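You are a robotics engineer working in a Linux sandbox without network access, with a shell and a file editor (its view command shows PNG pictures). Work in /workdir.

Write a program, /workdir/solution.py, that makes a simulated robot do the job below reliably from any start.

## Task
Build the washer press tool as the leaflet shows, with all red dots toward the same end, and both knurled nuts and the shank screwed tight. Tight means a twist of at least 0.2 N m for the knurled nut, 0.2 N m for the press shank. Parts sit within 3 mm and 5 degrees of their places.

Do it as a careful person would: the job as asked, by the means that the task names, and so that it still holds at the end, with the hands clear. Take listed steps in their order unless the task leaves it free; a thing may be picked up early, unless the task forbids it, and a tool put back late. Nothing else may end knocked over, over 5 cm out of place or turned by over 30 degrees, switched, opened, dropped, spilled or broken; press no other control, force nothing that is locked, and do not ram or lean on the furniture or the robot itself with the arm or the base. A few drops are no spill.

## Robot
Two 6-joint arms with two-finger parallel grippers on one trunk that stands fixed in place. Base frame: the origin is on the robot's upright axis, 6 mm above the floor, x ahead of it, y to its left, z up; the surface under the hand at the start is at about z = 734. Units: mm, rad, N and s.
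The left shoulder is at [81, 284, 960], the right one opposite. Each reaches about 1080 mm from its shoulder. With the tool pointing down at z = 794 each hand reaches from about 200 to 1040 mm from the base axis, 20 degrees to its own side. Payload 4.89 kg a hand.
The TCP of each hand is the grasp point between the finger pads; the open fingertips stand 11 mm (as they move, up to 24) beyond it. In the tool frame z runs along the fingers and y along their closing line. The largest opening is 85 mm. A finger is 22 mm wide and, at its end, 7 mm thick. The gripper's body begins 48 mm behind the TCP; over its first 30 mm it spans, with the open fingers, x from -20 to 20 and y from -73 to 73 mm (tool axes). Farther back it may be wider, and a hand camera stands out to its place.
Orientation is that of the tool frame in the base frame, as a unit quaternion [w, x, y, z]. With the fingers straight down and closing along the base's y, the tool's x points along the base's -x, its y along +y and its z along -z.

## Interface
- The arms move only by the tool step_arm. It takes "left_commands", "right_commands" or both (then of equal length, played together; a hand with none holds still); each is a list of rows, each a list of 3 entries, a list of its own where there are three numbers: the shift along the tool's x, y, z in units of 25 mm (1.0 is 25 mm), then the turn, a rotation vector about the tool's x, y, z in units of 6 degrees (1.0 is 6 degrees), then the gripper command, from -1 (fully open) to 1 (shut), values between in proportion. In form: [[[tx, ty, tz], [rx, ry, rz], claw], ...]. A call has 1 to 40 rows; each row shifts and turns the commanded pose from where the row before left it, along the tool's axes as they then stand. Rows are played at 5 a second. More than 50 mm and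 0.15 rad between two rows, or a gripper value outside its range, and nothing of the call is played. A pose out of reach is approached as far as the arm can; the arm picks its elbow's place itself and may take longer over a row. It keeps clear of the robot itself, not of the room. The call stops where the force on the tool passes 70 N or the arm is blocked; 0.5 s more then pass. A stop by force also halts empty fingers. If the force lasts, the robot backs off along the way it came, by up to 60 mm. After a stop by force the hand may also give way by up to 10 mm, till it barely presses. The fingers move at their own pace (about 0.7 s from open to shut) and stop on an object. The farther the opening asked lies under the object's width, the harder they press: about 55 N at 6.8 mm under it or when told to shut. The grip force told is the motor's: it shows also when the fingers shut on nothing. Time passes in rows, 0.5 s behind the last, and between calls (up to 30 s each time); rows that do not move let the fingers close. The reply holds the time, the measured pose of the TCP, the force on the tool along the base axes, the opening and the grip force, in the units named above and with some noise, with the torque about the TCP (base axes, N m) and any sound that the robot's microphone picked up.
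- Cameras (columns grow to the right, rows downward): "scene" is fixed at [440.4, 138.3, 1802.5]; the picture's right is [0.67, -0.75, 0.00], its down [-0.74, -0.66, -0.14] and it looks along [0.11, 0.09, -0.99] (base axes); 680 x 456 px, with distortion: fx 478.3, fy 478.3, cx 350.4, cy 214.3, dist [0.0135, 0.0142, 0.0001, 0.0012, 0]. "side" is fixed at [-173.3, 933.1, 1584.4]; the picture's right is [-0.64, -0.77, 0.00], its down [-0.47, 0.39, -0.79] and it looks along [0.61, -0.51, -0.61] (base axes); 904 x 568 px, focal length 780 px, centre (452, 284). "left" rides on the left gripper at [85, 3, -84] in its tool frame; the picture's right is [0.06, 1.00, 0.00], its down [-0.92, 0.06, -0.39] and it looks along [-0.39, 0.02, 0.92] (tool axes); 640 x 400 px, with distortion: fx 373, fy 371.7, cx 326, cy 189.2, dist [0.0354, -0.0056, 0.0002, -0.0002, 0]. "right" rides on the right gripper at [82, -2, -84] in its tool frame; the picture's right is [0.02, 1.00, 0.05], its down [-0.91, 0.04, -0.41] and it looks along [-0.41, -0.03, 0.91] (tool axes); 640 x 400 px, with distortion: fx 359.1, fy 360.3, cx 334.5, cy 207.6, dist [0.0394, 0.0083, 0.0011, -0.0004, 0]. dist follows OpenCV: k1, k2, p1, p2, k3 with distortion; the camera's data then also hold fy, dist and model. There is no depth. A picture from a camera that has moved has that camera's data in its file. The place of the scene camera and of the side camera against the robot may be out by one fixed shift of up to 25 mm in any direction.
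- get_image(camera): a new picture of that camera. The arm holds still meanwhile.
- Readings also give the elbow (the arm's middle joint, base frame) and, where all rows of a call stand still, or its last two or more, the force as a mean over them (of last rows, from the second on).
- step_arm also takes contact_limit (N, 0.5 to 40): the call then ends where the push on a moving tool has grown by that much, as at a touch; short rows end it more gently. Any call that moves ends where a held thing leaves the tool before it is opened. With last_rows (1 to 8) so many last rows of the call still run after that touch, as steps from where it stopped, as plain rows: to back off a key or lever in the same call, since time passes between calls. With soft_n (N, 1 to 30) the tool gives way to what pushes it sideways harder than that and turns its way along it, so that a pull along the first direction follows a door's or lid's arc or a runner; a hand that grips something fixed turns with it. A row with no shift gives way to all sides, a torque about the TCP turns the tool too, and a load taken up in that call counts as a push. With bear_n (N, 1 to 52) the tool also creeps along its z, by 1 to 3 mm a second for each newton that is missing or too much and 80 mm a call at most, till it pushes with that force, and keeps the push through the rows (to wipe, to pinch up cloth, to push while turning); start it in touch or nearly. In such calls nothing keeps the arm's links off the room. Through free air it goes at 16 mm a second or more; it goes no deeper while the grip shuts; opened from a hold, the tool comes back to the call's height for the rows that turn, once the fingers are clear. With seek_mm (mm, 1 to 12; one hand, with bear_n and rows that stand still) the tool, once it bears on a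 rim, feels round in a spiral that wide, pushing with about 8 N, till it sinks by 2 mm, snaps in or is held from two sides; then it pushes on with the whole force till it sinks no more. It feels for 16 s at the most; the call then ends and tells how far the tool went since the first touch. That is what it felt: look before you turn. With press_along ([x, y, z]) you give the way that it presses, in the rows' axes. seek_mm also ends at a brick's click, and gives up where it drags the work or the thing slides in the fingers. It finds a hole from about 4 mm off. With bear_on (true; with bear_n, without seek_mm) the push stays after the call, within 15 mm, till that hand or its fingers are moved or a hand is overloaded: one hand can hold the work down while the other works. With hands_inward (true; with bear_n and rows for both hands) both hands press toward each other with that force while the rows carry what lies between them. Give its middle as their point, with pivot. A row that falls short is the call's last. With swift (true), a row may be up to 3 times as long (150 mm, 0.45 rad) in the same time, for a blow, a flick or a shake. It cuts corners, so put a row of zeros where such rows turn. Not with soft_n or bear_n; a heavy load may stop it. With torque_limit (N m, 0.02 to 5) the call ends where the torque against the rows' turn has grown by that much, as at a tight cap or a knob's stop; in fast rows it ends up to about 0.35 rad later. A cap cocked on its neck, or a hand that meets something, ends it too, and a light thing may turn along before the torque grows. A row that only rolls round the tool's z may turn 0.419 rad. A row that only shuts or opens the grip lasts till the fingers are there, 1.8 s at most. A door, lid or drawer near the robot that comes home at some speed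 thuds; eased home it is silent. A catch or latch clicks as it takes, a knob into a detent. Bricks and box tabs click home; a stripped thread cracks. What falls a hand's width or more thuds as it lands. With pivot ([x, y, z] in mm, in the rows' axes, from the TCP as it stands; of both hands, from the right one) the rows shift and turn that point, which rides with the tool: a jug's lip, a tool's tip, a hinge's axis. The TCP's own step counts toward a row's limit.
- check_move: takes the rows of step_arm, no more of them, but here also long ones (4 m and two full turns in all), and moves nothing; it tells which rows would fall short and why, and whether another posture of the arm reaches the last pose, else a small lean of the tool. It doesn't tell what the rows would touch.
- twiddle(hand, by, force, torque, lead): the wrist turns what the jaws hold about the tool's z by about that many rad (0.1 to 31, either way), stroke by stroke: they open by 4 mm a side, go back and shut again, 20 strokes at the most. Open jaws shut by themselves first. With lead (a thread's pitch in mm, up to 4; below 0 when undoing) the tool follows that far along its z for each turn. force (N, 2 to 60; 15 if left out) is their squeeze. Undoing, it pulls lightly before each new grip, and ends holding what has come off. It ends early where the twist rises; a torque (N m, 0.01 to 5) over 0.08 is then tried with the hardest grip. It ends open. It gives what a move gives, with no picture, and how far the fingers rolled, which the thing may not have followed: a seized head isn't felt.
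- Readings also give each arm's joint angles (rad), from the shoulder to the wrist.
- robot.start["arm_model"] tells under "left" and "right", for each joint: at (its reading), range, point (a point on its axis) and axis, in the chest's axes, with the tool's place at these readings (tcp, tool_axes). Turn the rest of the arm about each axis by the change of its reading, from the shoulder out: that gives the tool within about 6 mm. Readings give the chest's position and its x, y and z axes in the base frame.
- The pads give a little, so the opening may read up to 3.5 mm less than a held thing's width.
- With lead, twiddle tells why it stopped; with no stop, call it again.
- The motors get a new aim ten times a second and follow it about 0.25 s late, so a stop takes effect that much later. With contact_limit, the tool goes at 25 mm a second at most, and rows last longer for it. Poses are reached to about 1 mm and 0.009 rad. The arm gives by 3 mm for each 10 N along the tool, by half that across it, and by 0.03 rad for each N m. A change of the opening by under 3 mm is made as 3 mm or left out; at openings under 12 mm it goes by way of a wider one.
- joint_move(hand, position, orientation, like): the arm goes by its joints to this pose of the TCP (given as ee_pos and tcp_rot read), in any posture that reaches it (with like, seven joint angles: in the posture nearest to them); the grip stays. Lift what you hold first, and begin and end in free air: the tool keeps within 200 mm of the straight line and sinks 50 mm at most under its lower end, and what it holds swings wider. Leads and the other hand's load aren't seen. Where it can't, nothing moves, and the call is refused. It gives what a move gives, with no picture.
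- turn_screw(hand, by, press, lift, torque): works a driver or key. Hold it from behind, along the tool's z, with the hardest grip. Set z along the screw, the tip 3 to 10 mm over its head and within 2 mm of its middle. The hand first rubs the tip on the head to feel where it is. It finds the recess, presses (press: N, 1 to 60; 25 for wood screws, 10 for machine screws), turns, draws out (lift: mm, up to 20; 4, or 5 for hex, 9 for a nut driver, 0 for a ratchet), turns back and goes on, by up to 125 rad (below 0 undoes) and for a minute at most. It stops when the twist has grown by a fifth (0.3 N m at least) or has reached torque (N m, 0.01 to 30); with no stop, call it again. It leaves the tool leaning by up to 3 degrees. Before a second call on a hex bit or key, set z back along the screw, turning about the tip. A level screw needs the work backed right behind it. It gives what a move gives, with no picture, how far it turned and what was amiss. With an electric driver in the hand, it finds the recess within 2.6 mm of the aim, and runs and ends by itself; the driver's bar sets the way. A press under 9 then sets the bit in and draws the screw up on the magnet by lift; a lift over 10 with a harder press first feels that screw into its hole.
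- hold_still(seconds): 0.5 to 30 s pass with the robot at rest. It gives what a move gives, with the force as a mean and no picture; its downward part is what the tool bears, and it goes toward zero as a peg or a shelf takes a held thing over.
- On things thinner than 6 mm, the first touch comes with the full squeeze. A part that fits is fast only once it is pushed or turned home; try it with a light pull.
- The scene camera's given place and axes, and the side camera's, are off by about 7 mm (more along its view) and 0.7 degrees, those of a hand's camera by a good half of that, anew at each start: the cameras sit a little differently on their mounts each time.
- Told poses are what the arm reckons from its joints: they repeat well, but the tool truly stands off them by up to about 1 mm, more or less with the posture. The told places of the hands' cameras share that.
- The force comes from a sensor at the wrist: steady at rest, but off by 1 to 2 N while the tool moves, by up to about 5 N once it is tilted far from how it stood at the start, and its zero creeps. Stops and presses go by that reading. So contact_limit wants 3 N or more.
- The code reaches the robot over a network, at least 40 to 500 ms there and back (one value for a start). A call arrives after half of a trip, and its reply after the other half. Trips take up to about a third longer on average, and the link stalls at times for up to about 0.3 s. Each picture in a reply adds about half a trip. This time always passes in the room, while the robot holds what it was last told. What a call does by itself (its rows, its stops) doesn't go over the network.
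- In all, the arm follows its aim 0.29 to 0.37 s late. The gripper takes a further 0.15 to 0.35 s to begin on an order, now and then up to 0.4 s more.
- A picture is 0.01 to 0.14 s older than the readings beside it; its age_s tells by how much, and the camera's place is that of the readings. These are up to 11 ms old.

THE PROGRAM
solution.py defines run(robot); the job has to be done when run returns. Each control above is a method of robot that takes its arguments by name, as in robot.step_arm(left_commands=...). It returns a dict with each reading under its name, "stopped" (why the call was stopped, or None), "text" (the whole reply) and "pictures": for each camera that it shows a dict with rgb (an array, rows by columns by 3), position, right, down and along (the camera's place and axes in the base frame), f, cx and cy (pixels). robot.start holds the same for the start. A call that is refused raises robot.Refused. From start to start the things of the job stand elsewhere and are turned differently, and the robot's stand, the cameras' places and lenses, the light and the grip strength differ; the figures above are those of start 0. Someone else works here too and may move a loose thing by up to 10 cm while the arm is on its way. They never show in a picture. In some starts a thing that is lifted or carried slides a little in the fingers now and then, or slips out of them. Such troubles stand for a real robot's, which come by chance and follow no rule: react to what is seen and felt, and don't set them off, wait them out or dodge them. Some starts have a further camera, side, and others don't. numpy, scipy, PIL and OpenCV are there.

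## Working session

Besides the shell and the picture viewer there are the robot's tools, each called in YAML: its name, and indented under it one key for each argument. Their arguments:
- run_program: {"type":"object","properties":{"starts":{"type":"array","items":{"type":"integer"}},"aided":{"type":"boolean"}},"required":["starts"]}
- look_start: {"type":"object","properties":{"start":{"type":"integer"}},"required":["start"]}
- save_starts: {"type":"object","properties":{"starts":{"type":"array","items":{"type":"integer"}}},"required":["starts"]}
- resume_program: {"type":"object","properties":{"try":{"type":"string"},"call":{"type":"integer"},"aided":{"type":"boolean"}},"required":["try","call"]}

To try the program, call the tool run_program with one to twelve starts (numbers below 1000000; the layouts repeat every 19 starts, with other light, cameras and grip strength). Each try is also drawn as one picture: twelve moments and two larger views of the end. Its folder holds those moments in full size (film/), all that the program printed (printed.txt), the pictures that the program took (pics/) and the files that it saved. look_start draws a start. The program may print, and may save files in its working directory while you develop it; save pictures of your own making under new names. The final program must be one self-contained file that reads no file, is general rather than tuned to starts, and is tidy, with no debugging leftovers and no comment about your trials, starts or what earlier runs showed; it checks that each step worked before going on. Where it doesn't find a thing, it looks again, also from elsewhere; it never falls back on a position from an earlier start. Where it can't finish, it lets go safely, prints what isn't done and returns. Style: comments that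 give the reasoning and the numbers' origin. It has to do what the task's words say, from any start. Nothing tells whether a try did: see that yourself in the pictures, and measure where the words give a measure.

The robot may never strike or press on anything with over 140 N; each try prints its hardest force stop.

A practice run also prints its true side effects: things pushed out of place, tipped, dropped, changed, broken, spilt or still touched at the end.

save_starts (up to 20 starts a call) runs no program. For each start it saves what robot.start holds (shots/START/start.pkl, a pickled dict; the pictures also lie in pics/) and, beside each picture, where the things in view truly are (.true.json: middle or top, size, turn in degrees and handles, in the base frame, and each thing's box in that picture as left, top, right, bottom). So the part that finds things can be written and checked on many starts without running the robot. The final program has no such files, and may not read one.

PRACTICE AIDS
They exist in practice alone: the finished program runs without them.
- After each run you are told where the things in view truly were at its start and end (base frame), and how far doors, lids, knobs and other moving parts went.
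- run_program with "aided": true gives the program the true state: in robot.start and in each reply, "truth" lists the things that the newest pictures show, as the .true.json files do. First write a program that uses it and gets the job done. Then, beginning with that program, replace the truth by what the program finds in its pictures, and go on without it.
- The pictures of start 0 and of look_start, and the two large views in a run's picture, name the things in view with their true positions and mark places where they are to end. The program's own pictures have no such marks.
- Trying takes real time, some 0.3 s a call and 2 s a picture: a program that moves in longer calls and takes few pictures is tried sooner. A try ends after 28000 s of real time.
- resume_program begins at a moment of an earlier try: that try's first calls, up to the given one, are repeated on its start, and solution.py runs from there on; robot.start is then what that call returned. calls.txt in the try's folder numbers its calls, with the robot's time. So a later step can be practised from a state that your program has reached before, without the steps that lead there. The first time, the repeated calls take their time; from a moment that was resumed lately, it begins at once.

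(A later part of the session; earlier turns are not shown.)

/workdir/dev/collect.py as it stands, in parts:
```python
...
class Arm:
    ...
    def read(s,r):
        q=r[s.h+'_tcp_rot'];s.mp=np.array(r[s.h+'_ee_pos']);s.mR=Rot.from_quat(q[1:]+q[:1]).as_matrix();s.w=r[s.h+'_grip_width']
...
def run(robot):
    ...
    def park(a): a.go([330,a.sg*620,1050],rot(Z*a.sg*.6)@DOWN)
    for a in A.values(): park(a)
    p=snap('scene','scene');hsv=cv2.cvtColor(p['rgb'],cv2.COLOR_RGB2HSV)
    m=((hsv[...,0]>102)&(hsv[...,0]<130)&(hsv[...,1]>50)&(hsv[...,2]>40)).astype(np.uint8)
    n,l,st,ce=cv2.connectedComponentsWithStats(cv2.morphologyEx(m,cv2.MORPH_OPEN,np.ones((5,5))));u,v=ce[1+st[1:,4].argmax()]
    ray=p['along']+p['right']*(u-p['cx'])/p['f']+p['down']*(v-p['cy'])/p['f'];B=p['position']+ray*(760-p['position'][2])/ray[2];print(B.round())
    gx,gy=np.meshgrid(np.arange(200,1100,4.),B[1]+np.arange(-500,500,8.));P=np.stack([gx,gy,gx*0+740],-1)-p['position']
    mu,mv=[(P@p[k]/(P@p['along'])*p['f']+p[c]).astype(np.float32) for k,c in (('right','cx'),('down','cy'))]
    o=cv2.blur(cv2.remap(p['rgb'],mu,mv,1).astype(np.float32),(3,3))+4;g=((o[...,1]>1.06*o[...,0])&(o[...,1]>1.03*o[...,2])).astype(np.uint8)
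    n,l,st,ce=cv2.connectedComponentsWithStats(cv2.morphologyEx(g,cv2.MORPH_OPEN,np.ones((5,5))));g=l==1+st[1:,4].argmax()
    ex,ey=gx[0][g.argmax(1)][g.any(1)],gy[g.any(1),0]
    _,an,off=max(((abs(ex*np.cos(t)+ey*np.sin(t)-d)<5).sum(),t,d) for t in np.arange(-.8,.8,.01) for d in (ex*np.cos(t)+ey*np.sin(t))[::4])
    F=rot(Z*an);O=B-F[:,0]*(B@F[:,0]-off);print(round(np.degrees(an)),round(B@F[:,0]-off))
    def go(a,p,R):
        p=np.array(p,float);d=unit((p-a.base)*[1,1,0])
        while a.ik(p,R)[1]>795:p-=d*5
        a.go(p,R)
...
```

run_program:
  starts: [1,2,3,4,5,6,7,8,9,10,11,12]
  aided: true

```text
start 1: the program ran to its end; ended at 119 s after 85 calls; force stops 0; side effects: none; picture: runs/006_start1/film.png
truly, at the start (base frame, mm): press tool bolster middle [802.0, 0.0, 776.0], turned -72.0 degrees; die plate middle [798.0, 336.0, 771.0], turned -54.0 degrees; stripper plate middle [749.0, 234.0, 769.0], turned -120.0 degrees; punch plate middle [878.0, 259.0, 778.0], turned -105.0 degrees; backing plate middle [728.0, 419.0, 765.0], turned 105.0 degrees; locating dowel middle [682.0, -235.0, 781.0], turned -103.0 degrees; small die ring middle [630.0, -64.0, 752.0], turned -152.0 degrees; strip guide middle [689.0, 274.0, 768.0], turned -120.0 degrees; guide pillar middle [906.0, -247.0, 814.0], turned 33.0 degrees; urethane spring middle [783.0, -217.0, 788.0], turned 148.0 degrees; small punch middle [839.0, -413.0, 789.0], turned 93.0 degrees; locating dowel middle [684.0, -288.0, 781.0], turned -178.0 degrees; large die ring middle [941.0, -235.0, 764.0], turned 173.0 degrees; strip guide middle [645.0, 300.0, 768.0], turned -120.0 degrees; guide pillar middle [891.0, -296.0, 814.0], turned -37.0 degrees; urethane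 spring middle [819.0, -319.0, 788.0], turned 8.0 degrees
truly, at the end (base frame, mm): press tool bolster middle [802.0, 0.0, 776.0], turned -72.0 degrees; die plate middle [798.0, 336.0, 771.0], turned -54.0 degrees; stripper plate middle [749.0, 234.0, 769.0], turned -120.0 degrees; punch plate middle [878.0, 259.0, 778.0], turned -105.0 degrees; backing plate middle [728.0, 419.0, 765.0], turned 105.0 degrees; locating dowel middle [682.0, -235.0, 781.0], turned -103.0 degrees; small die ring middle [630.0, -64.0, 752.0], turned -152.0 degrees; strip guide middle [689.0, 274.0, 768.0], turned -120.0 degrees; guide pillar middle [906.0, -247.0, 814.0], turned 33.0 degrees; urethane spring middle [783.0, -217.0, 788.0], turned 148.0 degrees; small punch middle [839.0, -413.0, 789.0], turned 93.0 degrees; locating dowel middle [684.0, -288.0, 781.0], turned -178.0 degrees; large die ring middle [941.0, -235.0, 764.0], turned 173.0 degrees; strip guide middle [645.0, 300.0, 768.0], turned -120.0 degrees; guide pillar middle [891.0, -296.0, 814.0], turned -37.0 degrees; urethane spring middle [819.0, -319.0, 788.0], turned 8.0 degrees
[847.  -7. 760.]
17 -74

start 2: the program ran to its end; ended at 108 s after 85 calls; force stops 0; side effects: none; picture: runs/006_start2/film.png
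truly, at the start (base frame, mm): press tool bolster middle [737.0, -49.0, 773.0], turned -77.0 degrees; die plate middle [699.0, 278.0, 768.0], turned -94.0 degrees; stripper plate middle [692.0, 168.0, 766.0], turned -94.0 degrees; punch plate middle [867.0, 244.0, 770.0], turned 118.0 degrees; backing plate middle [562.0, 13.0, 749.0], turned -21.0 degrees; locating dowel middle [585.0, -246.0, 777.0], turned -110.0 degrees; small die ring middle [539.0, -378.0, 748.0], turned -177.0 degrees; strip guide middle [620.0, 177.0, 765.0], turned -94.0 degrees; guide pillar middle [819.0, -285.0, 810.0], turned -46.0 degrees; urethane spring middle [619.0, -432.0, 784.0], turned -166.0 degrees; small punch middle [729.0, -446.0, 785.0], turned 20.0 degrees; locating dowel middle [592.0, -285.0, 777.0], turned -80.0 degrees; large die ring middle [781.0, -439.0, 761.0], turned -40.0 degrees; strip guide middle [569.0, 180.0, 765.0], turned -94.0 degrees; guide pillar middle [794.0, -363.0, 810.0], turned 83.0 degrees; urethane spring middle [722.0, -335.0, 784.0], turned -30.0 degrees
truly, at the end (base frame, mm): press tool bolster middle [737.0, -49.0, 773.0], turned -77.0 degrees; die plate middle [699.0, 278.0, 768.0], turned -94.0 degrees; stripper plate middle [692.0, 168.0, 766.0], turned -94.0 degrees; punch plate middle [867.0, 244.0, 770.0], turned 118.0 degrees; backing plate middle [562.0, 13.0, 749.0], turned -21.0 degrees; locating dowel middle [585.0, -246.0, 777.0], turned -110.0 degrees; small die ring middle [539.0, -378.0, 748.0], turned -177.0 degrees; strip guide middle [620.0, 177.0, 765.0], turned -94.0 degrees; guide pillar middle [819.0, -285.0, 810.0], turned -46.0 degrees; urethane spring middle [619.0, -432.0, 784.0], turned -166.0 degrees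; small punch middle [729.0, -446.0, 785.0], turned 20.0 degrees; locating dowel middle [592.0, -285.0, 777.0], turned -80.0 degrees; large die ring middle [781.0, -439.0, 761.0], turned -40.0 degrees; strip guide middle [569.0, 180.0, 765.0], turned -94.0 degrees; guide pillar middle [794.0, -363.0, 810.0], turned 83.0 degrees; urethane spring middle [722.0, -335.0, 784.0], turned -30.0 degrees
[748. -23. 760.]
-5 -128

start 3: the program ran to its end; ended at 132 s after 85 calls; force stops 0; side effects: none; picture: runs/006_start3/film.png
truly, at the start (base frame, mm): press tool bolster middle [691.0, 71.0, 761.0], turned -87.0 degrees; die plate middle [593.0, 351.0, 758.0], turned -84.0 degrees; stripper plate middle [604.0, 240.0, 756.0], turned -84.0 degrees; punch plate middle [720.0, 310.0, 764.0], turned 116.0 degrees; backing plate middle [541.0, 448.0, 739.0], turned 7.0 degrees; locating dowel middle [587.0, -205.0, 765.0], turned 171.0 degrees; small die ring middle [856.0, -128.0, 738.0], turned 123.0 degrees; strip guide middle [535.0, 238.0, 755.0], turned -84.0 degrees; guide pillar middle [755.0, -185.0, 796.0], turned -145.0 degrees; urethane spring middle [818.0, -75.0, 761.0], turned -78.0 degrees; small punch middle [759.0, -313.0, 773.0], turned -125.0 degrees; locating dowel middle [575.0, -261.0, 765.0], turned 145.0 degrees; large die ring middle [881.0, -275.0, 738.0], turned -12.0 degrees; strip guide middle [485.0, 233.0, 755.0], turned -84.0 degrees; guide pillar middle [805.0, -228.0, 796.0], turned 162.0 degrees; urethane spring middle [730.0, -236.0, 772.0], turned 169.0 degrees
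truly, at the end (base frame, mm): press tool bolster middle [691.0, 71.0, 761.0], turned -87.0 degrees; die plate middle [593.0, 351.0, 758.0], turned -84.0 degrees; stripper plate middle [604.0, 240.0, 756.0], turned -84.0 degrees; punch plate middle [720.0, 310.0, 764.0], turned 116.0 degrees; backing plate middle [541.0, 448.0, 739.0], turned 7.0 degrees; locating dowel middle [587.0, -205.0, 765.0], turned 171.0 degrees; small die ring middle [856.0, -128.0, 738.0], turned 123.0 degrees; strip guide middle [535.0, 238.0, 755.0], turned -84.0 degrees; guide pillar middle [755.0, -185.0, 796.0], turned -145.0 degrees; urethane spring middle [818.0, -75.0, 761.0], turned -78.0 degrees; small punch middle [759.0, -313.0, 773.0], turned -125.0 degrees; locating dowel middle [575.0, -261.0, 765.0], turned 145.0 degrees; large die ring middle [881.0, -275.0, 738.0], turned -12.0 degrees; strip guide middle [485.0, 233.0, 755.0], turned -84.0 degrees; guide pillar middle [805.0, -228.0, 796.0], turned 162.0 degrees; urethane spring middle [730.0, -236.0, 772.0], turned 169.0 degrees
[697.  94. 760.]
9 235

start 4: the program ran to its end; ended at 159 s after 85 calls; force stops 0; side effects: none; picture: runs/006_start4/film.png
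truly, at the start (base frame, mm): press tool bolster middle [740.0, 65.0, 762.0], turned -57.0 degrees; die plate middle [711.0, 315.0, 757.0], turned -109.0 degrees; stripper plate middle [701.0, 422.0, 755.0], turned 169.0 degrees; punch plate middle [595.0, 535.0, 753.0], turned 177.0 degrees; backing plate middle [567.0, 130.0, 739.0], turned 93.0 degrees; locating dowel middle [645.0, -128.0, 767.0], turned 127.0 degrees; small die ring middle [918.0, -83.0, 738.0], turned 88.0 degrees; strip guide middle [625.0, 316.0, 754.0], turned -86.0 degrees; guide pillar middle [823.0, -110.0, 800.0], turned 60.0 degrees; urethane spring middle [938.0, -214.0, 761.0], turned -34.0 degrees; small punch middle [795.0, -257.0, 775.0], turned 78.0 degrees; locating dowel middle [622.0, -199.0, 767.0], turned 91.0 degrees; large die ring middle [592.0, -35.0, 738.0], turned -169.0 degrees; strip guide middle [574.0, 312.0, 754.0], turned -86.0 degrees; guide pillar middle [860.0, -167.0, 800.0], turned -87.0 degrees; urethane spring middle [790.0, -197.0, 774.0], turned -62.0 degrees
truly, at the end (base frame, mm): press tool bolster middle [740.0, 65.0, 762.0], turned -57.0 degrees; die plate middle [711.0, 315.0, 757.0], turned -109.0 degrees; stripper plate middle [701.0, 422.0, 755.0], turned 169.0 degrees; punch plate middle [595.0, 535.0, 753.0], turned 177.0 degrees; backing plate middle [567.0, 130.0, 739.0], turned 93.0 degrees; locating dowel middle [645.0, -128.0, 767.0], turned 127.0 degrees; small die ring middle [918.0, -83.0, 738.0], turned 88.0 degrees; strip guide middle [625.0, 316.0, 754.0], turned -86.0 degrees; guide pillar middle [823.0, -110.0, 800.0], turned 60.0 degrees; urethane spring middle [938.0, -214.0, 761.0], turned -34.0 degrees; small punch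 middle [795.0, -257.0, 775.0], turned 78.0 degrees; locating dowel middle [622.0, -199.0, 767.0], turned 91.0 degrees; large die ring middle [592.0, -35.0, 738.0], turned -169.0 degrees; strip guide middle [574.0, 312.0, 754.0], turned -86.0 degrees; guide pillar middle [860.0, -167.0, 800.0], turned -87.0 degrees; urethane spring middle [790.0, -197.0, 774.0], turned -62.0 degrees
[727.  46. 760.]
9 200

start 5: the program ran to its end; ended at 155 s after 85 calls; force stops 0; side effects: none; picture: runs/006_start5/film.png
truly, at the start (base frame, mm): press tool bolster middle [755.0, -32.0, 773.0], turned -83.0 degrees; die plate middle [767.0, 340.0, 769.0], turned -34.0 degrees; stripper plate middle [770.0, 228.0, 767.0], turned -94.0 degrees; punch plate middle [897.0, 330.0, 775.0], turned 56.0 degrees; backing plate middle [589.0, 377.0, 751.0], turned -92.0 degrees; locating dowel middle [566.0, -197.0, 777.0], turned -147.0 degrees; small die ring middle [572.0, -438.0, 750.0], turned -177.0 degrees; strip guide middle [700.0, 238.0, 766.0], turned -94.0 degrees; guide pillar middle [777.0, -194.0, 808.0], turned -164.0 degrees; urethane spring middle [641.0, -398.0, 772.0], turned -53.0 degrees; small punch middle [683.0, -357.0, 785.0], turned 61.0 degrees; locating dowel middle [572.0, -228.0, 777.0], turned 164.0 degrees; large die ring middle [605.0, -294.0, 761.0], turned 82.0 degrees; strip guide middle [650.0, 241.0, 766.0], turned -94.0 degrees; guide pillar middle [779.0, -276.0, 808.0], turned 29.0 degrees; urethane spring middle [693.0, -280.0, 784.0], turned -102.0 degrees
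truly, at the end (base frame, mm): press tool bolster middle [755.0, -32.0, 773.0], turned -83.0 degrees; die plate middle [767.0, 340.0, 769.0], turned -34.0 degrees; stripper plate middle [770.0, 228.0, 767.0], turned -94.0 degrees; punch plate middle [897.0, 330.0, 775.0], turned 56.0 degrees; backing plate middle [589.0, 377.0, 751.0], turned -92.0 degrees; locating dowel middle [566.0, -197.0, 777.0], turned -147.0 degrees; small die ring middle [572.0, -438.0, 750.0], turned -177.0 degrees; strip guide middle [700.0, 238.0, 766.0], turned -94.0 degrees; guide pillar middle [777.0, -194.0, 808.0], turned -164.0 degrees; urethane spring middle [641.0, -398.0, 772.0], turned -53.0 degrees; small punch middle [683.0, -357.0, 785.0], turned 61.0 degrees; locating dowel middle [572.0, -228.0, 777.0], turned 164.0 degrees; large die ring middle [605.0, -294.0, 761.0], turned 82.0 degrees; strip guide middle [650.0, 241.0, 766.0], turned -94.0 degrees; guide pillar middle [779.0, -276.0, 808.0], turned 29.0 degrees; urethane spring middle [693.0, -280.0, 784.0], turned -102.0 degrees
[742. -27. 760.]
-6 245

start 6: the program ran to its end; ended at 113 s after 85 calls; force stops 0; side effects: none; picture: runs/006_start6/film.png
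truly, at the start (base frame, mm): press tool bolster middle [694.0, -106.0, 771.0], turned -77.0 degrees; die plate middle [738.0, 210.0, 766.0], turned -12.0 degrees; stripper plate middle [738.0, 97.0, 764.0], turned -94.0 degrees; punch plate middle [872.0, 75.0, 770.0], turned 87.0 degrees; backing plate middle [634.0, 222.0, 759.0], turned -117.0 degrees; locating dowel middle [540.0, -273.0, 775.0], turned 40.0 degrees; small die ring middle [634.0, -321.0, 759.0], turned -26.0 degrees; strip guide middle [668.0, 108.0, 763.0], turned -119.0 degrees; guide pillar middle [725.0, -354.0, 808.0], turned -12.0 degrees; urethane spring middle [778.0, -447.0, 770.0], turned 75.0 degrees; small punch middle [609.0, -500.0, 784.0], turned 136.0 degrees; locating dowel middle [498.0, -332.0, 775.0], turned 179.0 degrees; large die ring middle [534.0, -243.0, 746.0], turned 151.0 degrees; strip guide middle [619.0, 111.0, 763.0], turned -94.0 degrees; guide pillar middle [710.0, -416.0, 808.0], turned 147.0 degrees; urethane spring middle [634.0, -385.0, 783.0], turned 141.0 degrees
truly, at the end (base frame, mm): press tool bolster middle [694.0, -106.0, 771.0], turned -77.0 degrees; die plate middle [738.0, 210.0, 766.0], turned -12.0 degrees; stripper plate middle [738.0, 97.0, 764.0], turned -94.0 degrees; punch plate middle [872.0, 75.0, 770.0], turned 87.0 degrees; backing plate middle [634.0, 222.0, 759.0], turned -117.0 degrees; locating dowel middle [540.0, -273.0, 775.0], turned 40.0 degrees; small die ring middle [634.0, -321.0, 759.0], turned -26.0 degrees; strip guide middle [668.0, 108.0, 763.0], turned -119.0 degrees; guide pillar middle [725.0, -354.0, 808.0], turned -12.0 degrees; urethane spring middle [778.0, -447.0, 770.0], turned 75.0 degrees; small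 punch middle [609.0, -500.0, 784.0], turned 136.0 degrees; locating dowel middle [498.0, -332.0, 775.0], turned 179.0 degrees; large die ring middle [534.0, -243.0, 746.0], turned 151.0 degrees; strip guide middle [619.0, 111.0, 763.0], turned -94.0 degrees; guide pillar middle [710.0, -416.0, 808.0], turned 147.0 degrees; urethane spring middle [634.0, -385.0, 783.0], turned 141.0 degrees
[ 672. -129.  760.]
-13 211

start 7: the program ran to its end; ended at 129 s after 85 calls; force stops 0; side effects: none; picture: runs/006_start7/film.png
truly, at the start (base frame, mm): press tool bolster middle [774.0, 107.0, 776.0], turned -90.0 degrees; die plate middle [761.0, 290.0, 772.0], turned 167.0 degrees; stripper plate middle [761.0, 395.0, 770.0], turned 106.0 degrees; punch plate middle [872.0, 320.0, 779.0], turned 76.0 degrees; backing plate middle [571.0, 373.0, 753.0], turned -86.0 degrees; locating dowel middle [640.0, -158.0, 780.0], turned -154.0 degrees; small die ring middle [797.0, -353.0, 752.0], turned -166.0 degrees; strip guide middle [690.0, 304.0, 769.0], turned -97.0 degrees; guide pillar middle [860.0, -160.0, 813.0], turned -75.0 degrees; urethane spring middle [873.0, 129.0, 775.0], turned 160.0 degrees; small punch middle [782.0, -278.0, 789.0], turned 29.0 degrees; locating dowel middle [660.0, -205.0, 780.0], turned 69.0 degrees; large die ring middle [659.0, -364.0, 752.0], turned 31.0 degrees; strip guide middle [640.0, 319.0, 769.0], turned 106.0 degrees; guide pillar middle [866.0, -195.0, 813.0], turned -172.0 degrees; urethane spring middle [773.0, -196.0, 788.0], turned 98.0 degrees
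truly, at the end (base frame, mm): press tool bolster middle [774.0, 107.0, 776.0], turned -90.0 degrees; die plate middle [761.0, 290.0, 772.0], turned 167.0 degrees; stripper plate middle [761.0, 395.0, 770.0], turned 106.0 degrees; punch plate middle [872.0, 320.0, 779.0], turned 76.0 degrees; backing plate middle [571.0, 373.0, 753.0], turned -86.0 degrees; locating dowel middle [640.0, -158.0, 780.0], turned -154.0 degrees; small die ring middle [797.0, -353.0, 752.0], turned -166.0 degrees; strip guide middle [690.0, 304.0, 769.0], turned -97.0 degrees; guide pillar middle [860.0, -160.0, 813.0], turned -75.0 degrees; urethane spring middle [873.0, 129.0, 775.0], turned 160.0 degrees; small punch middle [782.0, -278.0, 789.0], turned 29.0 degrees; locating dowel middle [660.0, -205.0, 780.0], turned 69.0 degrees; large die ring middle [659.0, -364.0, 752.0], turned 31.0 degrees; strip guide middle [640.0, 319.0, 769.0], turned 106.0 degrees; guide pillar middle [866.0, -195.0, 813.0], turned -172.0 degrees; urethane spring middle [773.0, -196.0, 788.0], turned 98.0 degrees
[792. 120. 760.]
2 225

start 8: the program ran to its end; ended at 127 s after 85 calls; force stops 0; side effects: none; picture: runs/006_start8/film.png
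truly, at the start (base frame, mm): press tool bolster middle [885.0, 30.0, 778.0], turned -85.0 degrees; die plate middle [852.0, 413.0, 774.0], turned -85.0 degrees; stripper plate middle [877.0, 290.0, 772.0], turned -100.0 degrees; punch plate middle [971.0, 434.0, 781.0], turned 171.0 degrees; backing plate middle [700.0, 149.0, 754.0], turned -149.0 degrees; locating dowel middle [720.0, -184.0, 782.0], turned 44.0 degrees; small die ring middle [935.0, -380.0, 753.0], turned -4.0 degrees; strip guide middle [790.0, 294.0, 771.0], turned -85.0 degrees; guide pillar middle [918.0, -170.0, 815.0], turned 47.0 degrees; urethane spring middle [742.0, -73.0, 777.0], turned 152.0 degrees; small punch middle [860.0, -296.0, 790.0], turned -95.0 degrees; locating dowel middle [728.0, -236.0, 782.0], turned 37.0 degrees; large die ring middle [698.0, -236.0, 766.0], turned 95.0 degrees; strip guide middle [738.0, 290.0, 771.0], turned -85.0 degrees; guide pillar middle [913.0, -206.0, 815.0], turned -123.0 degrees; urethane spring middle [841.0, -227.0, 789.0], turned 93.0 degrees
truly, at the end (base frame, mm): press tool bolster middle [885.0, 30.0, 778.0], turned -85.0 degrees; die plate middle [852.0, 413.0, 774.0], turned -85.0 degrees; stripper plate middle [877.0, 290.0, 772.0], turned -100.0 degrees; punch plate middle [971.0, 434.0, 781.0], turned 171.0 degrees; backing plate middle [700.0, 149.0, 754.0], turned -149.0 degrees; locating dowel middle [720.0, -184.0, 782.0], turned 44.0 degrees; small die ring middle [935.0, -380.0, 753.0], turned -4.0 degrees; strip guide middle [790.0, 294.0, 771.0], turned -85.0 degrees; guide pillar middle [918.0, -170.0, 815.0], turned 47.0 degrees; urethane spring middle [742.0, -73.0, 777.0], turned 152.0 degrees; small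 punch middle [860.0, -296.0, 790.0], turned -95.0 degrees; locating dowel middle [728.0, -236.0, 782.0], turned 37.0 degrees; large die ring middle [698.0, -236.0, 766.0], turned 95.0 degrees; strip guide middle [738.0, 290.0, 771.0], turned -85.0 degrees; guide pillar middle [913.0, -206.0, 815.0], turned -123.0 degrees; urethane spring middle [841.0, -227.0, 789.0], turned 93.0 degrees
[871.  35. 760.]
7 249

start 9: the program ran to its end; ended at 122 s after 85 calls; force stops 0; side effects: none; picture: runs/006_start9/film.png
truly, at the start (base frame, mm): press tool bolster middle [733.0, -195.0, 776.0], turned -142.0 degrees; die plate middle [735.0, 70.0, 775.0], turned -61.0 degrees; stripper plate middle [755.0, 185.0, 773.0], turned 107.0 degrees; punch plate middle [891.0, 139.0, 777.0], turned 84.0 degrees; backing plate middle [575.0, -37.0, 755.0], turned 32.0 degrees; locating dowel middle [524.0, -404.0, 780.0], turned 111.0 degrees; small die ring middle [605.0, -181.0, 754.0], turned -118.0 degrees; strip guide middle [665.0, 84.0, 772.0], turned -104.0 degrees; guide pillar middle [696.0, -432.0, 810.0], turned 131.0 degrees; urethane spring middle [538.0, -610.0, 776.0], turned 107.0 degrees; small punch middle [647.0, -521.0, 788.0], turned -96.0 degrees; locating dowel middle [490.0, -438.0, 780.0], turned 176.0 degrees; large die ring middle [494.0, -664.0, 754.0], turned 94.0 degrees; strip guide middle [617.0, 96.0, 772.0], turned -104.0 degrees; guide pillar middle [685.0, -467.0, 810.0], turned -47.0 degrees; urethane spring middle [639.0, -442.0, 787.0], turned -90.0 degrees
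truly, at the end (base frame, mm): press tool bolster middle [733.0, -195.0, 776.0], turned -142.0 degrees; die plate middle [735.0, 70.0, 775.0], turned -61.0 degrees; stripper plate middle [755.0, 185.0, 773.0], turned 107.0 degrees; punch plate middle [891.0, 139.0, 777.0], turned 84.0 degrees; backing plate middle [575.0, -37.0, 755.0], turned 32.0 degrees; locating dowel middle [524.0, -404.0, 780.0], turned 111.0 degrees; small die ring middle [605.0, -181.0, 754.0], turned -118.0 degrees; strip guide middle [665.0, 84.0, 772.0], turned -104.0 degrees; guide pillar middle [696.0, -432.0, 810.0], turned 131.0 degrees; urethane spring middle [538.0, -610.0, 776.0], turned 107.0 degrees; small punch middle [647.0, -521.0, 788.0], turned -96.0 degrees; locating dowel middle [490.0, -438.0, 780.0], turned 176.0 degrees; large die ring middle [494.0, -664.0, 754.0], turned 94.0 degrees; strip guide middle [617.0, 96.0, 772.0], turned -104.0 degrees; guide pillar middle [685.0, -467.0, 810.0], turned -47.0 degrees; urethane spring middle [639.0, -442.0, 787.0], turned -90.0 degrees
[ 740. -193.  760.]
-11 262

start 10: the program ran to its end; ended at 115 s after 85 calls; force stops 0; side effects: none; picture: runs/006_start10/film.png
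truly, at the start (base frame, mm): press tool bolster middle [731.0, -59.0, 774.0], turned -120.0 degrees; die plate middle [717.0, 225.0, 770.0], turned -84.0 degrees; stripper plate middle [727.0, 118.0, 769.0], turned -84.0 degrees; punch plate middle [531.0, -50.0, 765.0], turned 65.0 degrees; backing plate middle [576.0, 336.0, 752.0], turned -108.0 degrees; locating dowel middle [511.0, -327.0, 778.0], turned 63.0 degrees; small die ring middle [479.0, -532.0, 752.0], turned 117.0 degrees; strip guide middle [657.0, 116.0, 768.0], turned -84.0 degrees; guide pillar middle [709.0, -311.0, 808.0], turned 130.0 degrees; urethane spring middle [645.0, -545.0, 773.0], turned -8.0 degrees; small punch middle [640.0, -479.0, 786.0], turned 111.0 degrees; locating dowel middle [502.0, -389.0, 778.0], turned 10.0 degrees; large die ring middle [780.0, -228.0, 752.0], turned -83.0 degrees; strip guide middle [612.0, 104.0, 768.0], turned 84.0 degrees; guide pillar middle [720.0, -387.0, 808.0], turned -14.0 degrees; urethane spring middle [666.0, -376.0, 785.0], turned -9.0 degrees
truly, at the end (base frame, mm): press tool bolster middle [731.0, -59.0, 774.0], turned -120.0 degrees; die plate middle [717.0, 225.0, 770.0], turned -84.0 degrees; stripper plate middle [727.0, 118.0, 769.0], turned -84.0 degrees; punch plate middle [531.0, -50.0, 765.0], turned 65.0 degrees; backing plate middle [576.0, 336.0, 752.0], turned -108.0 degrees; locating dowel middle [511.0, -327.0, 778.0], turned 63.0 degrees; small die ring middle [479.0, -532.0, 752.0], turned 117.0 degrees; strip guide middle [657.0, 116.0, 768.0], turned -84.0 degrees; guide pillar middle [709.0, -311.0, 808.0], turned 130.0 degrees; urethane spring middle [645.0, -545.0, 773.0], turned -8.0 degrees; small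 punch middle [640.0, -479.0, 786.0], turned 111.0 degrees; locating dowel middle [502.0, -389.0, 778.0], turned 10.0 degrees; large die ring middle [780.0, -228.0, 752.0], turned -83.0 degrees; strip guide middle [612.0, 104.0, 768.0], turned 84.0 degrees; guide pillar middle [720.0, -387.0, 808.0], turned -14.0 degrees; urethane spring middle [666.0, -376.0, 785.0], turned -9.0 degrees
[734. -80. 760.]
-6 277

start 11: the program ran to its end; ended at 121 s after 85 calls; force stops 0; side effects: none; picture: runs/006_start11/film.png
truly, at the start (base frame, mm): press tool bolster middle [662.0, -76.0, 781.0], turned -106.0 degrees; die plate middle [667.0, 223.0, 775.0], turned -105.0 degrees; stripper plate middle [640.0, 119.0, 773.0], turned -105.0 degrees; punch plate middle [819.0, 195.0, 772.0], turned -96.0 degrees; backing plate middle [535.0, -22.0, 758.0], turned 24.0 degrees; locating dowel middle [479.0, -364.0, 786.0], turned -142.0 degrees; small die ring middle [686.0, -263.0, 757.0], turned -57.0 degrees; strip guide middle [574.0, 130.0, 772.0], turned 90.0 degrees; guide pillar middle [704.0, -357.0, 819.0], turned 100.0 degrees; urethane spring middle [837.0, -42.0, 780.0], turned 129.0 degrees; small punch middle [612.0, -518.0, 794.0], turned -113.0 degrees; locating dowel middle [465.0, -397.0, 786.0], turned 107.0 degrees; large die ring middle [811.0, -512.0, 757.0], turned 99.0 degrees; strip guide middle [529.0, 137.0, 772.0], turned -90.0 degrees; guide pillar middle [706.0, -421.0, 819.0], turned -65.0 degrees; urethane spring middle [657.0, -412.0, 793.0], turned -91.0 degrees
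truly, at the end (base frame, mm): press tool bolster middle [662.0, -76.0, 781.0], turned -106.0 degrees; die plate middle [667.0, 223.0, 775.0], turned -105.0 degrees; stripper plate middle [640.0, 119.0, 773.0], turned -105.0 degrees; punch plate middle [819.0, 195.0, 772.0], turned -96.0 degrees; backing plate middle [535.0, -22.0, 758.0], turned 24.0 degrees; locating dowel middle [479.0, -364.0, 786.0], turned -142.0 degrees; small die ring middle [686.0, -263.0, 757.0], turned -57.0 degrees; strip guide middle [574.0, 130.0, 772.0], turned 90.0 degrees; guide pillar middle [704.0, -357.0, 819.0], turned 100.0 degrees; urethane spring middle [837.0, -42.0, 780.0], turned 129.0 degrees; small punch middle [612.0, -518.0, 794.0], turned -113.0 degrees; locating dowel middle [465.0, -397.0, 786.0], turned 107.0 degrees; large die ring middle [811.0, -512.0, 757.0], turned 99.0 degrees; strip guide middle [529.0, 137.0, 772.0], turned -90.0 degrees; guide pillar middle [706.0, -421.0, 819.0], turned -65.0 degrees; urethane spring middle [657.0, -412.0, 793.0], turned -91.0 degrees
[684. -57. 760.]
-4 202

start 12: the program ran to its end; ended at 128 s after 85 calls; force stops 0; side effects: none; picture: runs/006_start12/film.png
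truly, at the start (base frame, mm): press tool bolster middle [712.0, 147.0, 765.0], turned -70.0 degrees; die plate middle [696.0, 478.0, 763.0], turned -82.0 degrees; stripper plate middle [712.0, 362.0, 762.0], turned -82.0 degrees; punch plate middle [869.0, 493.0, 763.0], turned -108.0 degrees; backing plate middle [571.0, 216.0, 744.0], turned 31.0 degrees; locating dowel middle [619.0, -66.0, 769.0], turned -111.0 degrees; small die ring middle [566.0, -34.0, 743.0], turned -178.0 degrees; strip guide middle [640.0, 358.0, 761.0], turned -82.0 degrees; guide pillar middle [789.0, -40.0, 799.0], turned 104.0 degrees; urethane spring middle [625.0, -310.0, 764.0], turned 111.0 degrees; small punch middle [773.0, -217.0, 777.0], turned 99.0 degrees; locating dowel middle [634.0, -138.0, 769.0], turned -135.0 degrees; large die ring middle [607.0, 126.0, 743.0], turned 82.0 degrees; strip guide middle [589.0, 351.0, 761.0], turned -82.0 degrees; guide pillar middle [807.0, -90.0, 799.0], turned -19.0 degrees; urethane spring middle [761.0, -125.0, 776.0], turned 106.0 degrees
truly, at the end (base frame, mm): press tool bolster middle [712.0, 147.0, 765.0], turned -70.0 degrees; die plate middle [696.0, 478.0, 763.0], turned -82.0 degrees; stripper plate middle [712.0, 362.0, 762.0], turned -82.0 degrees; punch plate middle [869.0, 493.0, 763.0], turned -108.0 degrees; backing plate middle [571.0, 216.0, 744.0], turned 31.0 degrees; locating dowel middle [619.0, -66.0, 769.0], turned -111.0 degrees; small die ring middle [566.0, -34.0, 743.0], turned -178.0 degrees; strip guide middle [640.0, 358.0, 761.0], turned -82.0 degrees; guide pillar middle [789.0, -40.0, 799.0], turned 104.0 degrees; urethane spring middle [625.0, -310.0, 764.0], turned 111.0 degrees; small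 punch middle [773.0, -217.0, 777.0], turned 99.0 degrees; locating dowel middle [634.0, -138.0, 769.0], turned -135.0 degrees; large die ring middle [607.0, 126.0, 743.0], turned 82.0 degrees; strip guide middle [589.0, 351.0, 761.0], turned -82.0 degrees; guide pillar middle [807.0, -90.0, 799.0], turned -19.0 degrees; urethane spring middle [761.0, -125.0, 776.0], turned 106.0 degrees
[703. 145. 760.]
6 201
```

run_program:
  starts: [13,14,15,17,18]
  aided: true

```text
start 13: the program ran to its end; ended at 121 s after 85 calls; force stops 0; side effects: none; picture: runs/007_start13/film.png
truly, at the start (base frame, mm): press tool bolster middle [773.0, 30.0, 765.0], turned -93.0 degrees; die plate middle [779.0, 374.0, 762.0], turned -85.0 degrees; stripper plate middle [766.0, 268.0, 760.0], turned -97.0 degrees; punch plate middle [854.0, 320.0, 768.0], turned 88.0 degrees; backing plate middle [704.0, 452.0, 751.0], turned 152.0 degrees; locating dowel middle [644.0, -181.0, 769.0], turned 106.0 degrees; small die ring middle [630.0, -30.0, 743.0], turned -87.0 degrees; strip guide middle [695.0, 282.0, 759.0], turned -97.0 degrees; guide pillar middle [855.0, -165.0, 799.0], turned 131.0 degrees; urethane spring middle [580.0, -22.0, 764.0], turned -167.0 degrees; small punch middle [745.0, -326.0, 776.0], turned 61.0 degrees; locating dowel middle [638.0, -220.0, 769.0], turned -83.0 degrees; large die ring middle [573.0, -257.0, 743.0], turned 56.0 degrees; strip guide middle [644.0, 289.0, 759.0], turned -97.0 degrees; guide pillar middle [836.0, -265.0, 799.0], turned -91.0 degrees; urethane spring middle [786.0, -224.0, 775.0], turned 139.0 degrees
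truly, at the end (base frame, mm): press tool bolster middle [773.0, 30.0, 765.0], turned -93.0 degrees; die plate middle [779.0, 374.0, 762.0], turned -85.0 degrees; stripper plate middle [766.0, 268.0, 760.0], turned -97.0 degrees; punch plate middle [854.0, 320.0, 768.0], turned 88.0 degrees; backing plate middle [704.0, 452.0, 751.0], turned 152.0 degrees; locating dowel middle [644.0, -181.0, 769.0], turned 106.0 degrees; small die ring middle [630.0, -30.0, 743.0], turned -87.0 degrees; strip guide middle [695.0, 282.0, 759.0], turned -97.0 degrees; guide pillar middle [855.0, -165.0, 799.0], turned 131.0 degrees; urethane spring middle [580.0, -22.0, 764.0], turned -167.0 degrees; small punch middle [745.0, -326.0, 776.0], turned 61.0 degrees; locating dowel middle [638.0, -220.0, 769.0], turned -83.0 degrees; large die ring middle [573.0, -257.0, 743.0], turned 56.0 degrees; strip guide middle [644.0, 289.0, 759.0], turned -97.0 degrees; guide pillar middle [836.0, -265.0, 799.0], turned -91.0 degrees; urethane spring middle [786.0, -224.0, 775.0], turned 139.0 degrees
[786.  12. 760.]
0 222

start 14: the program ran to its end; ended at 117 s after 85 calls; force stops 0; side effects: none; picture: runs/007_start14/film.png
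truly, at the start (base frame, mm): press tool bolster middle [755.0, 135.0, 763.0], turned -81.0 degrees; die plate middle [700.0, 469.0, 758.0], turned -21.0 degrees; stripper plate middle [759.0, 367.0, 756.0], turned 161.0 degrees; punch plate middle [870.0, 186.0, 753.0], turned -88.0 degrees; backing plate middle [577.0, 500.0, 747.0], turned 168.0 degrees; locating dowel middle [650.0, -92.0, 767.0], turned 154.0 degrees; small die ring middle [635.0, -166.0, 751.0], turned 87.0 degrees; strip guide middle [685.0, 335.0, 755.0], turned -61.0 degrees; guide pillar middle [864.0, -73.0, 800.0], turned -11.0 degrees; urethane spring middle [625.0, -26.0, 762.0], turned -167.0 degrees; small punch middle [793.0, -229.0, 775.0], turned -98.0 degrees; locating dowel middle [659.0, -172.0, 767.0], turned 179.0 degrees; large die ring middle [844.0, -330.0, 738.0], turned 1.0 degrees; strip guide middle [640.0, 310.0, 755.0], turned -61.0 degrees; guide pillar middle [848.0, -169.0, 800.0], turned -38.0 degrees; urethane spring middle [771.0, -153.0, 774.0], turned 25.0 degrees
truly, at the end (base frame, mm): press tool bolster middle [755.0, 135.0, 763.0], turned -81.0 degrees; die plate middle [700.0, 469.0, 758.0], turned -21.0 degrees; stripper plate middle [759.0, 367.0, 756.0], turned 161.0 degrees; punch plate middle [870.0, 186.0, 753.0], turned -88.0 degrees; backing plate middle [577.0, 500.0, 747.0], turned 168.0 degrees; locating dowel middle [650.0, -92.0, 767.0], turned 154.0 degrees; small die ring middle [635.0, -166.0, 751.0], turned 87.0 degrees; strip guide middle [685.0, 335.0, 755.0], turned -61.0 degrees; guide pillar middle [864.0, -73.0, 800.0], turned -11.0 degrees; urethane spring middle [625.0, -26.0, 762.0], turned -167.0 degrees; small punch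 middle [793.0, -229.0, 775.0], turned -98.0 degrees; locating dowel middle [659.0, -172.0, 767.0], turned 179.0 degrees; large die ring middle [844.0, -330.0, 738.0], turned 1.0 degrees; strip guide middle [640.0, 310.0, 755.0], turned -61.0 degrees; guide pillar middle [848.0, -169.0, 800.0], turned -38.0 degrees; urethane spring middle [771.0, -153.0, 774.0], turned 25.0 degrees
[724. 151. 760.]
13 222

start 15: the program crashed; ended at 7 s after 3 calls; force stops 0; side effects: none; picture: runs/007_start15/film.png
truly, at the start (base frame, mm): press tool bolster middle [716.0, -28.0, 765.0], turned -89.0 degrees; die plate middle [772.0, 203.0, 763.0], turned 32.0 degrees; stripper plate middle [724.0, 322.0, 761.0], turned 46.0 degrees; punch plate middle [911.0, 241.0, 756.0], turned 100.0 degrees; backing plate middle [612.0, 343.0, 755.0], turned 109.0 degrees; locating dowel middle [547.0, -240.0, 769.0], turned -117.0 degrees; small die ring middle [462.0, -305.0, 742.0], turned 15.0 degrees; strip guide middle [694.0, 201.0, 760.0], turned -82.0 degrees; guide pillar middle [748.0, -279.0, 800.0], turned 41.0 degrees; urethane spring middle [750.0, -220.0, 764.0], turned 128.0 degrees; small punch middle [632.0, -415.0, 776.0], turned -110.0 degrees; locating dowel middle [532.0, -294.0, 769.0], turned -10.0 degrees; large die ring middle [499.0, -128.0, 742.0], turned -78.0 degrees; strip guide middle [646.0, 195.0, 760.0], turned -82.0 degrees; guide pillar middle [725.0, -353.0, 800.0], turned 112.0 degrees; urethane spring middle [675.0, -343.0, 775.0], turned 179.0 degrees
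truly, at the end (base frame, mm): press tool bolster middle [716.0, -28.0, 765.0], turned -89.0 degrees; die plate middle [772.0, 203.0, 763.0], turned 32.0 degrees; stripper plate middle [724.0, 322.0, 761.0], turned 46.0 degrees; punch plate middle [911.0, 241.0, 756.0], turned 100.0 degrees; backing plate middle [612.0, 343.0, 755.0], turned 109.0 degrees; locating dowel middle [547.0, -240.0, 769.0], turned -117.0 degrees; small die ring middle [462.0, -305.0, 742.0], turned 15.0 degrees; strip guide middle [694.0, 201.0, 760.0], turned -82.0 degrees; guide pillar middle [748.0, -279.0, 800.0], turned 41.0 degrees; urethane spring middle [750.0, -220.0, 764.0], turned 128.0 degrees; small punch middle [632.0, -415.0, 776.0], turned -110.0 degrees; locating dowel middle [532.0, -294.0, 769.0], turned -10.0 degrees; large die ring middle [499.0, -128.0, 742.0], turned -78.0 degrees; strip guide middle [646.0, 195.0, 760.0], turned -82.0 degrees; guide pillar middle [725.0, -353.0, 800.0], turned 112.0 degrees; urethane spring middle [675.0, -343.0, 775.0], turned 179.0 degrees
[736.   9. 760.]
Traceback (most recent call last):
  File "solution.py", line 47, in run
    n,l,st,ce=cv2.connectedComponentsWithStats(cv2.morphologyEx(g,cv2.MORPH_OPEN,np.ones((5,5))));g=l==1+st[1:,4].argmax()
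                                                                                                         ~~~~~~~~~~~~~~~^^
ValueError: attempt to get argmax of an empty sequence

start 17: the program ran to its end; ended at 113 s after 85 calls; force stops 0; side effects: none; picture: runs/007_start17/film.png
truly, at the start (base frame, mm): press tool bolster middle [859.0, -46.0, 777.0], turned -65.0 degrees; die plate middle [878.0, 282.0, 772.0], turned -84.0 degrees; stripper plate middle [891.0, 164.0, 770.0], turned -84.0 degrees; punch plate middle [1041.0, 317.0, 767.0], turned 114.0 degrees; backing plate middle [710.0, -21.0, 753.0], turned -142.0 degrees; locating dowel middle [686.0, -229.0, 781.0], turned -11.0 degrees; small die ring middle [686.0, -144.0, 752.0], turned 28.0 degrees; strip guide middle [824.0, 162.0, 769.0], turned -84.0 degrees; guide pillar middle [911.0, -281.0, 814.0], turned 31.0 degrees; urethane spring middle [719.0, -196.0, 776.0], turned -103.0 degrees; small punch middle [813.0, -436.0, 789.0], turned 99.0 degrees; locating dowel middle [689.0, -292.0, 781.0], turned -98.0 degrees; large die ring middle [622.0, -412.0, 752.0], turned 40.0 degrees; strip guide middle [777.0, 158.0, 769.0], turned -84.0 degrees; guide pillar middle [903.0, -316.0, 814.0], turned 166.0 degrees; urethane spring middle [834.0, -359.0, 788.0], turned -30.0 degrees
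truly, at the end (base frame, mm): press tool bolster middle [859.0, -46.0, 777.0], turned -65.0 degrees; die plate middle [878.0, 282.0, 772.0], turned -84.0 degrees; stripper plate middle [891.0, 164.0, 770.0], turned -84.0 degrees; punch plate middle [1041.0, 317.0, 767.0], turned 114.0 degrees; backing plate middle [710.0, -21.0, 753.0], turned -142.0 degrees; locating dowel middle [686.0, -229.0, 781.0], turned -11.0 degrees; small die ring middle [686.0, -144.0, 752.0], turned 28.0 degrees; strip guide middle [824.0, 162.0, 769.0], turned -84.0 degrees; guide pillar middle [911.0, -281.0, 814.0], turned 31.0 degrees; urethane spring middle [719.0, -196.0, 776.0], turned -103.0 degrees; small punch middle [813.0, -436.0, 789.0], turned 99.0 degrees; locating dowel middle [689.0, -292.0, 781.0], turned -98.0 degrees; large die ring middle [622.0, -412.0, 752.0], turned 40.0 degrees; strip guide middle [777.0, 158.0, 769.0], turned -84.0 degrees; guide pillar middle [903.0, -316.0, 814.0], turned 166.0 degrees; urethane spring middle [834.0, -359.0, 788.0], turned -30.0 degrees
[856. -72. 760.]
-5 230

start 18: the program ran to its end; ended at 118 s after 85 calls; force stops 0; side effects: none; picture: runs/007_start18/film.png
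truly, at the start (base frame, mm): press tool bolster middle [825.0, 23.0, 770.0], turned -68.0 degrees; die plate middle [837.0, 363.0, 764.0], turned -95.0 degrees; stripper plate middle [823.0, 251.0, 762.0], turned 83.0 degrees; punch plate middle [935.0, 326.0, 771.0], turned -80.0 degrees; backing plate middle [753.0, 400.0, 758.0], turned -154.0 degrees; locating dowel middle [697.0, -230.0, 774.0], turned -115.0 degrees; small die ring middle [928.0, -430.0, 745.0], turned -151.0 degrees; strip guide middle [762.0, 240.0, 761.0], turned -88.0 degrees; guide pillar middle [899.0, -230.0, 807.0], turned 11.0 degrees; urethane spring middle [952.0, -52.0, 769.0], turned 70.0 degrees; small punch middle [847.0, -338.0, 783.0], turned 11.0 degrees; locating dowel middle [691.0, -259.0, 774.0], turned -159.0 degrees; large die ring middle [831.0, -196.0, 758.0], turned 122.0 degrees; strip guide middle [714.0, 247.0, 761.0], turned 112.0 degrees; guide pillar middle [903.0, -302.0, 807.0], turned 134.0 degrees; urethane spring middle [865.0, -268.0, 782.0], turned 12.0 degrees
truly, at the end (base frame, mm): press tool bolster middle [825.0, 23.0, 770.0], turned -68.0 degrees; die plate middle [837.0, 363.0, 764.0], turned -95.0 degrees; stripper plate middle [823.0, 251.0, 762.0], turned 83.0 degrees; punch plate middle [935.0, 326.0, 771.0], turned -80.0 degrees; backing plate middle [753.0, 400.0, 758.0], turned -154.0 degrees; locating dowel middle [697.0, -230.0, 774.0], turned -115.0 degrees; small die ring middle [928.0, -430.0, 745.0], turned -151.0 degrees; strip guide middle [762.0, 240.0, 761.0], turned -88.0 degrees; guide pillar middle [899.0, -230.0, 807.0], turned 11.0 degrees; urethane spring middle [952.0, -52.0, 769.0], turned 70.0 degrees; small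 punch middle [847.0, -338.0, 783.0], turned 11.0 degrees; locating dowel middle [691.0, -259.0, 774.0], turned -159.0 degrees; large die ring middle [831.0, -196.0, 758.0], turned 122.0 degrees; strip guide middle [714.0, 247.0, 761.0], turned 112.0 degrees; guide pillar middle [903.0, -302.0, 807.0], turned 134.0 degrees; urethane spring middle [865.0, -268.0, 782.0], turned 12.0 degrees
[841.  15. 760.]
4 230
```

```bash
cd /workdir
python3 - <<'EOF'
s=open('dev/collect.py').read()
s=s.replace("g=((o[...,1]>1.06*o[...,0])&(o[...,1]>1.03*o[...,2])).astype(np.uint8)","c=np.log(o[...,[0,2]]/o[...,1:2]);c-=np.median(c[np.hypot(gx-B[0],gy-B[1])<190],0);g=((abs(c[...,0])<.12)&(abs(c[...,1])<.15)).astype(np.uint8)")
open('dev/collect.py','w').write(s)
EOF
cp dev/collect.py solution.py
```

```text
(no output)
```

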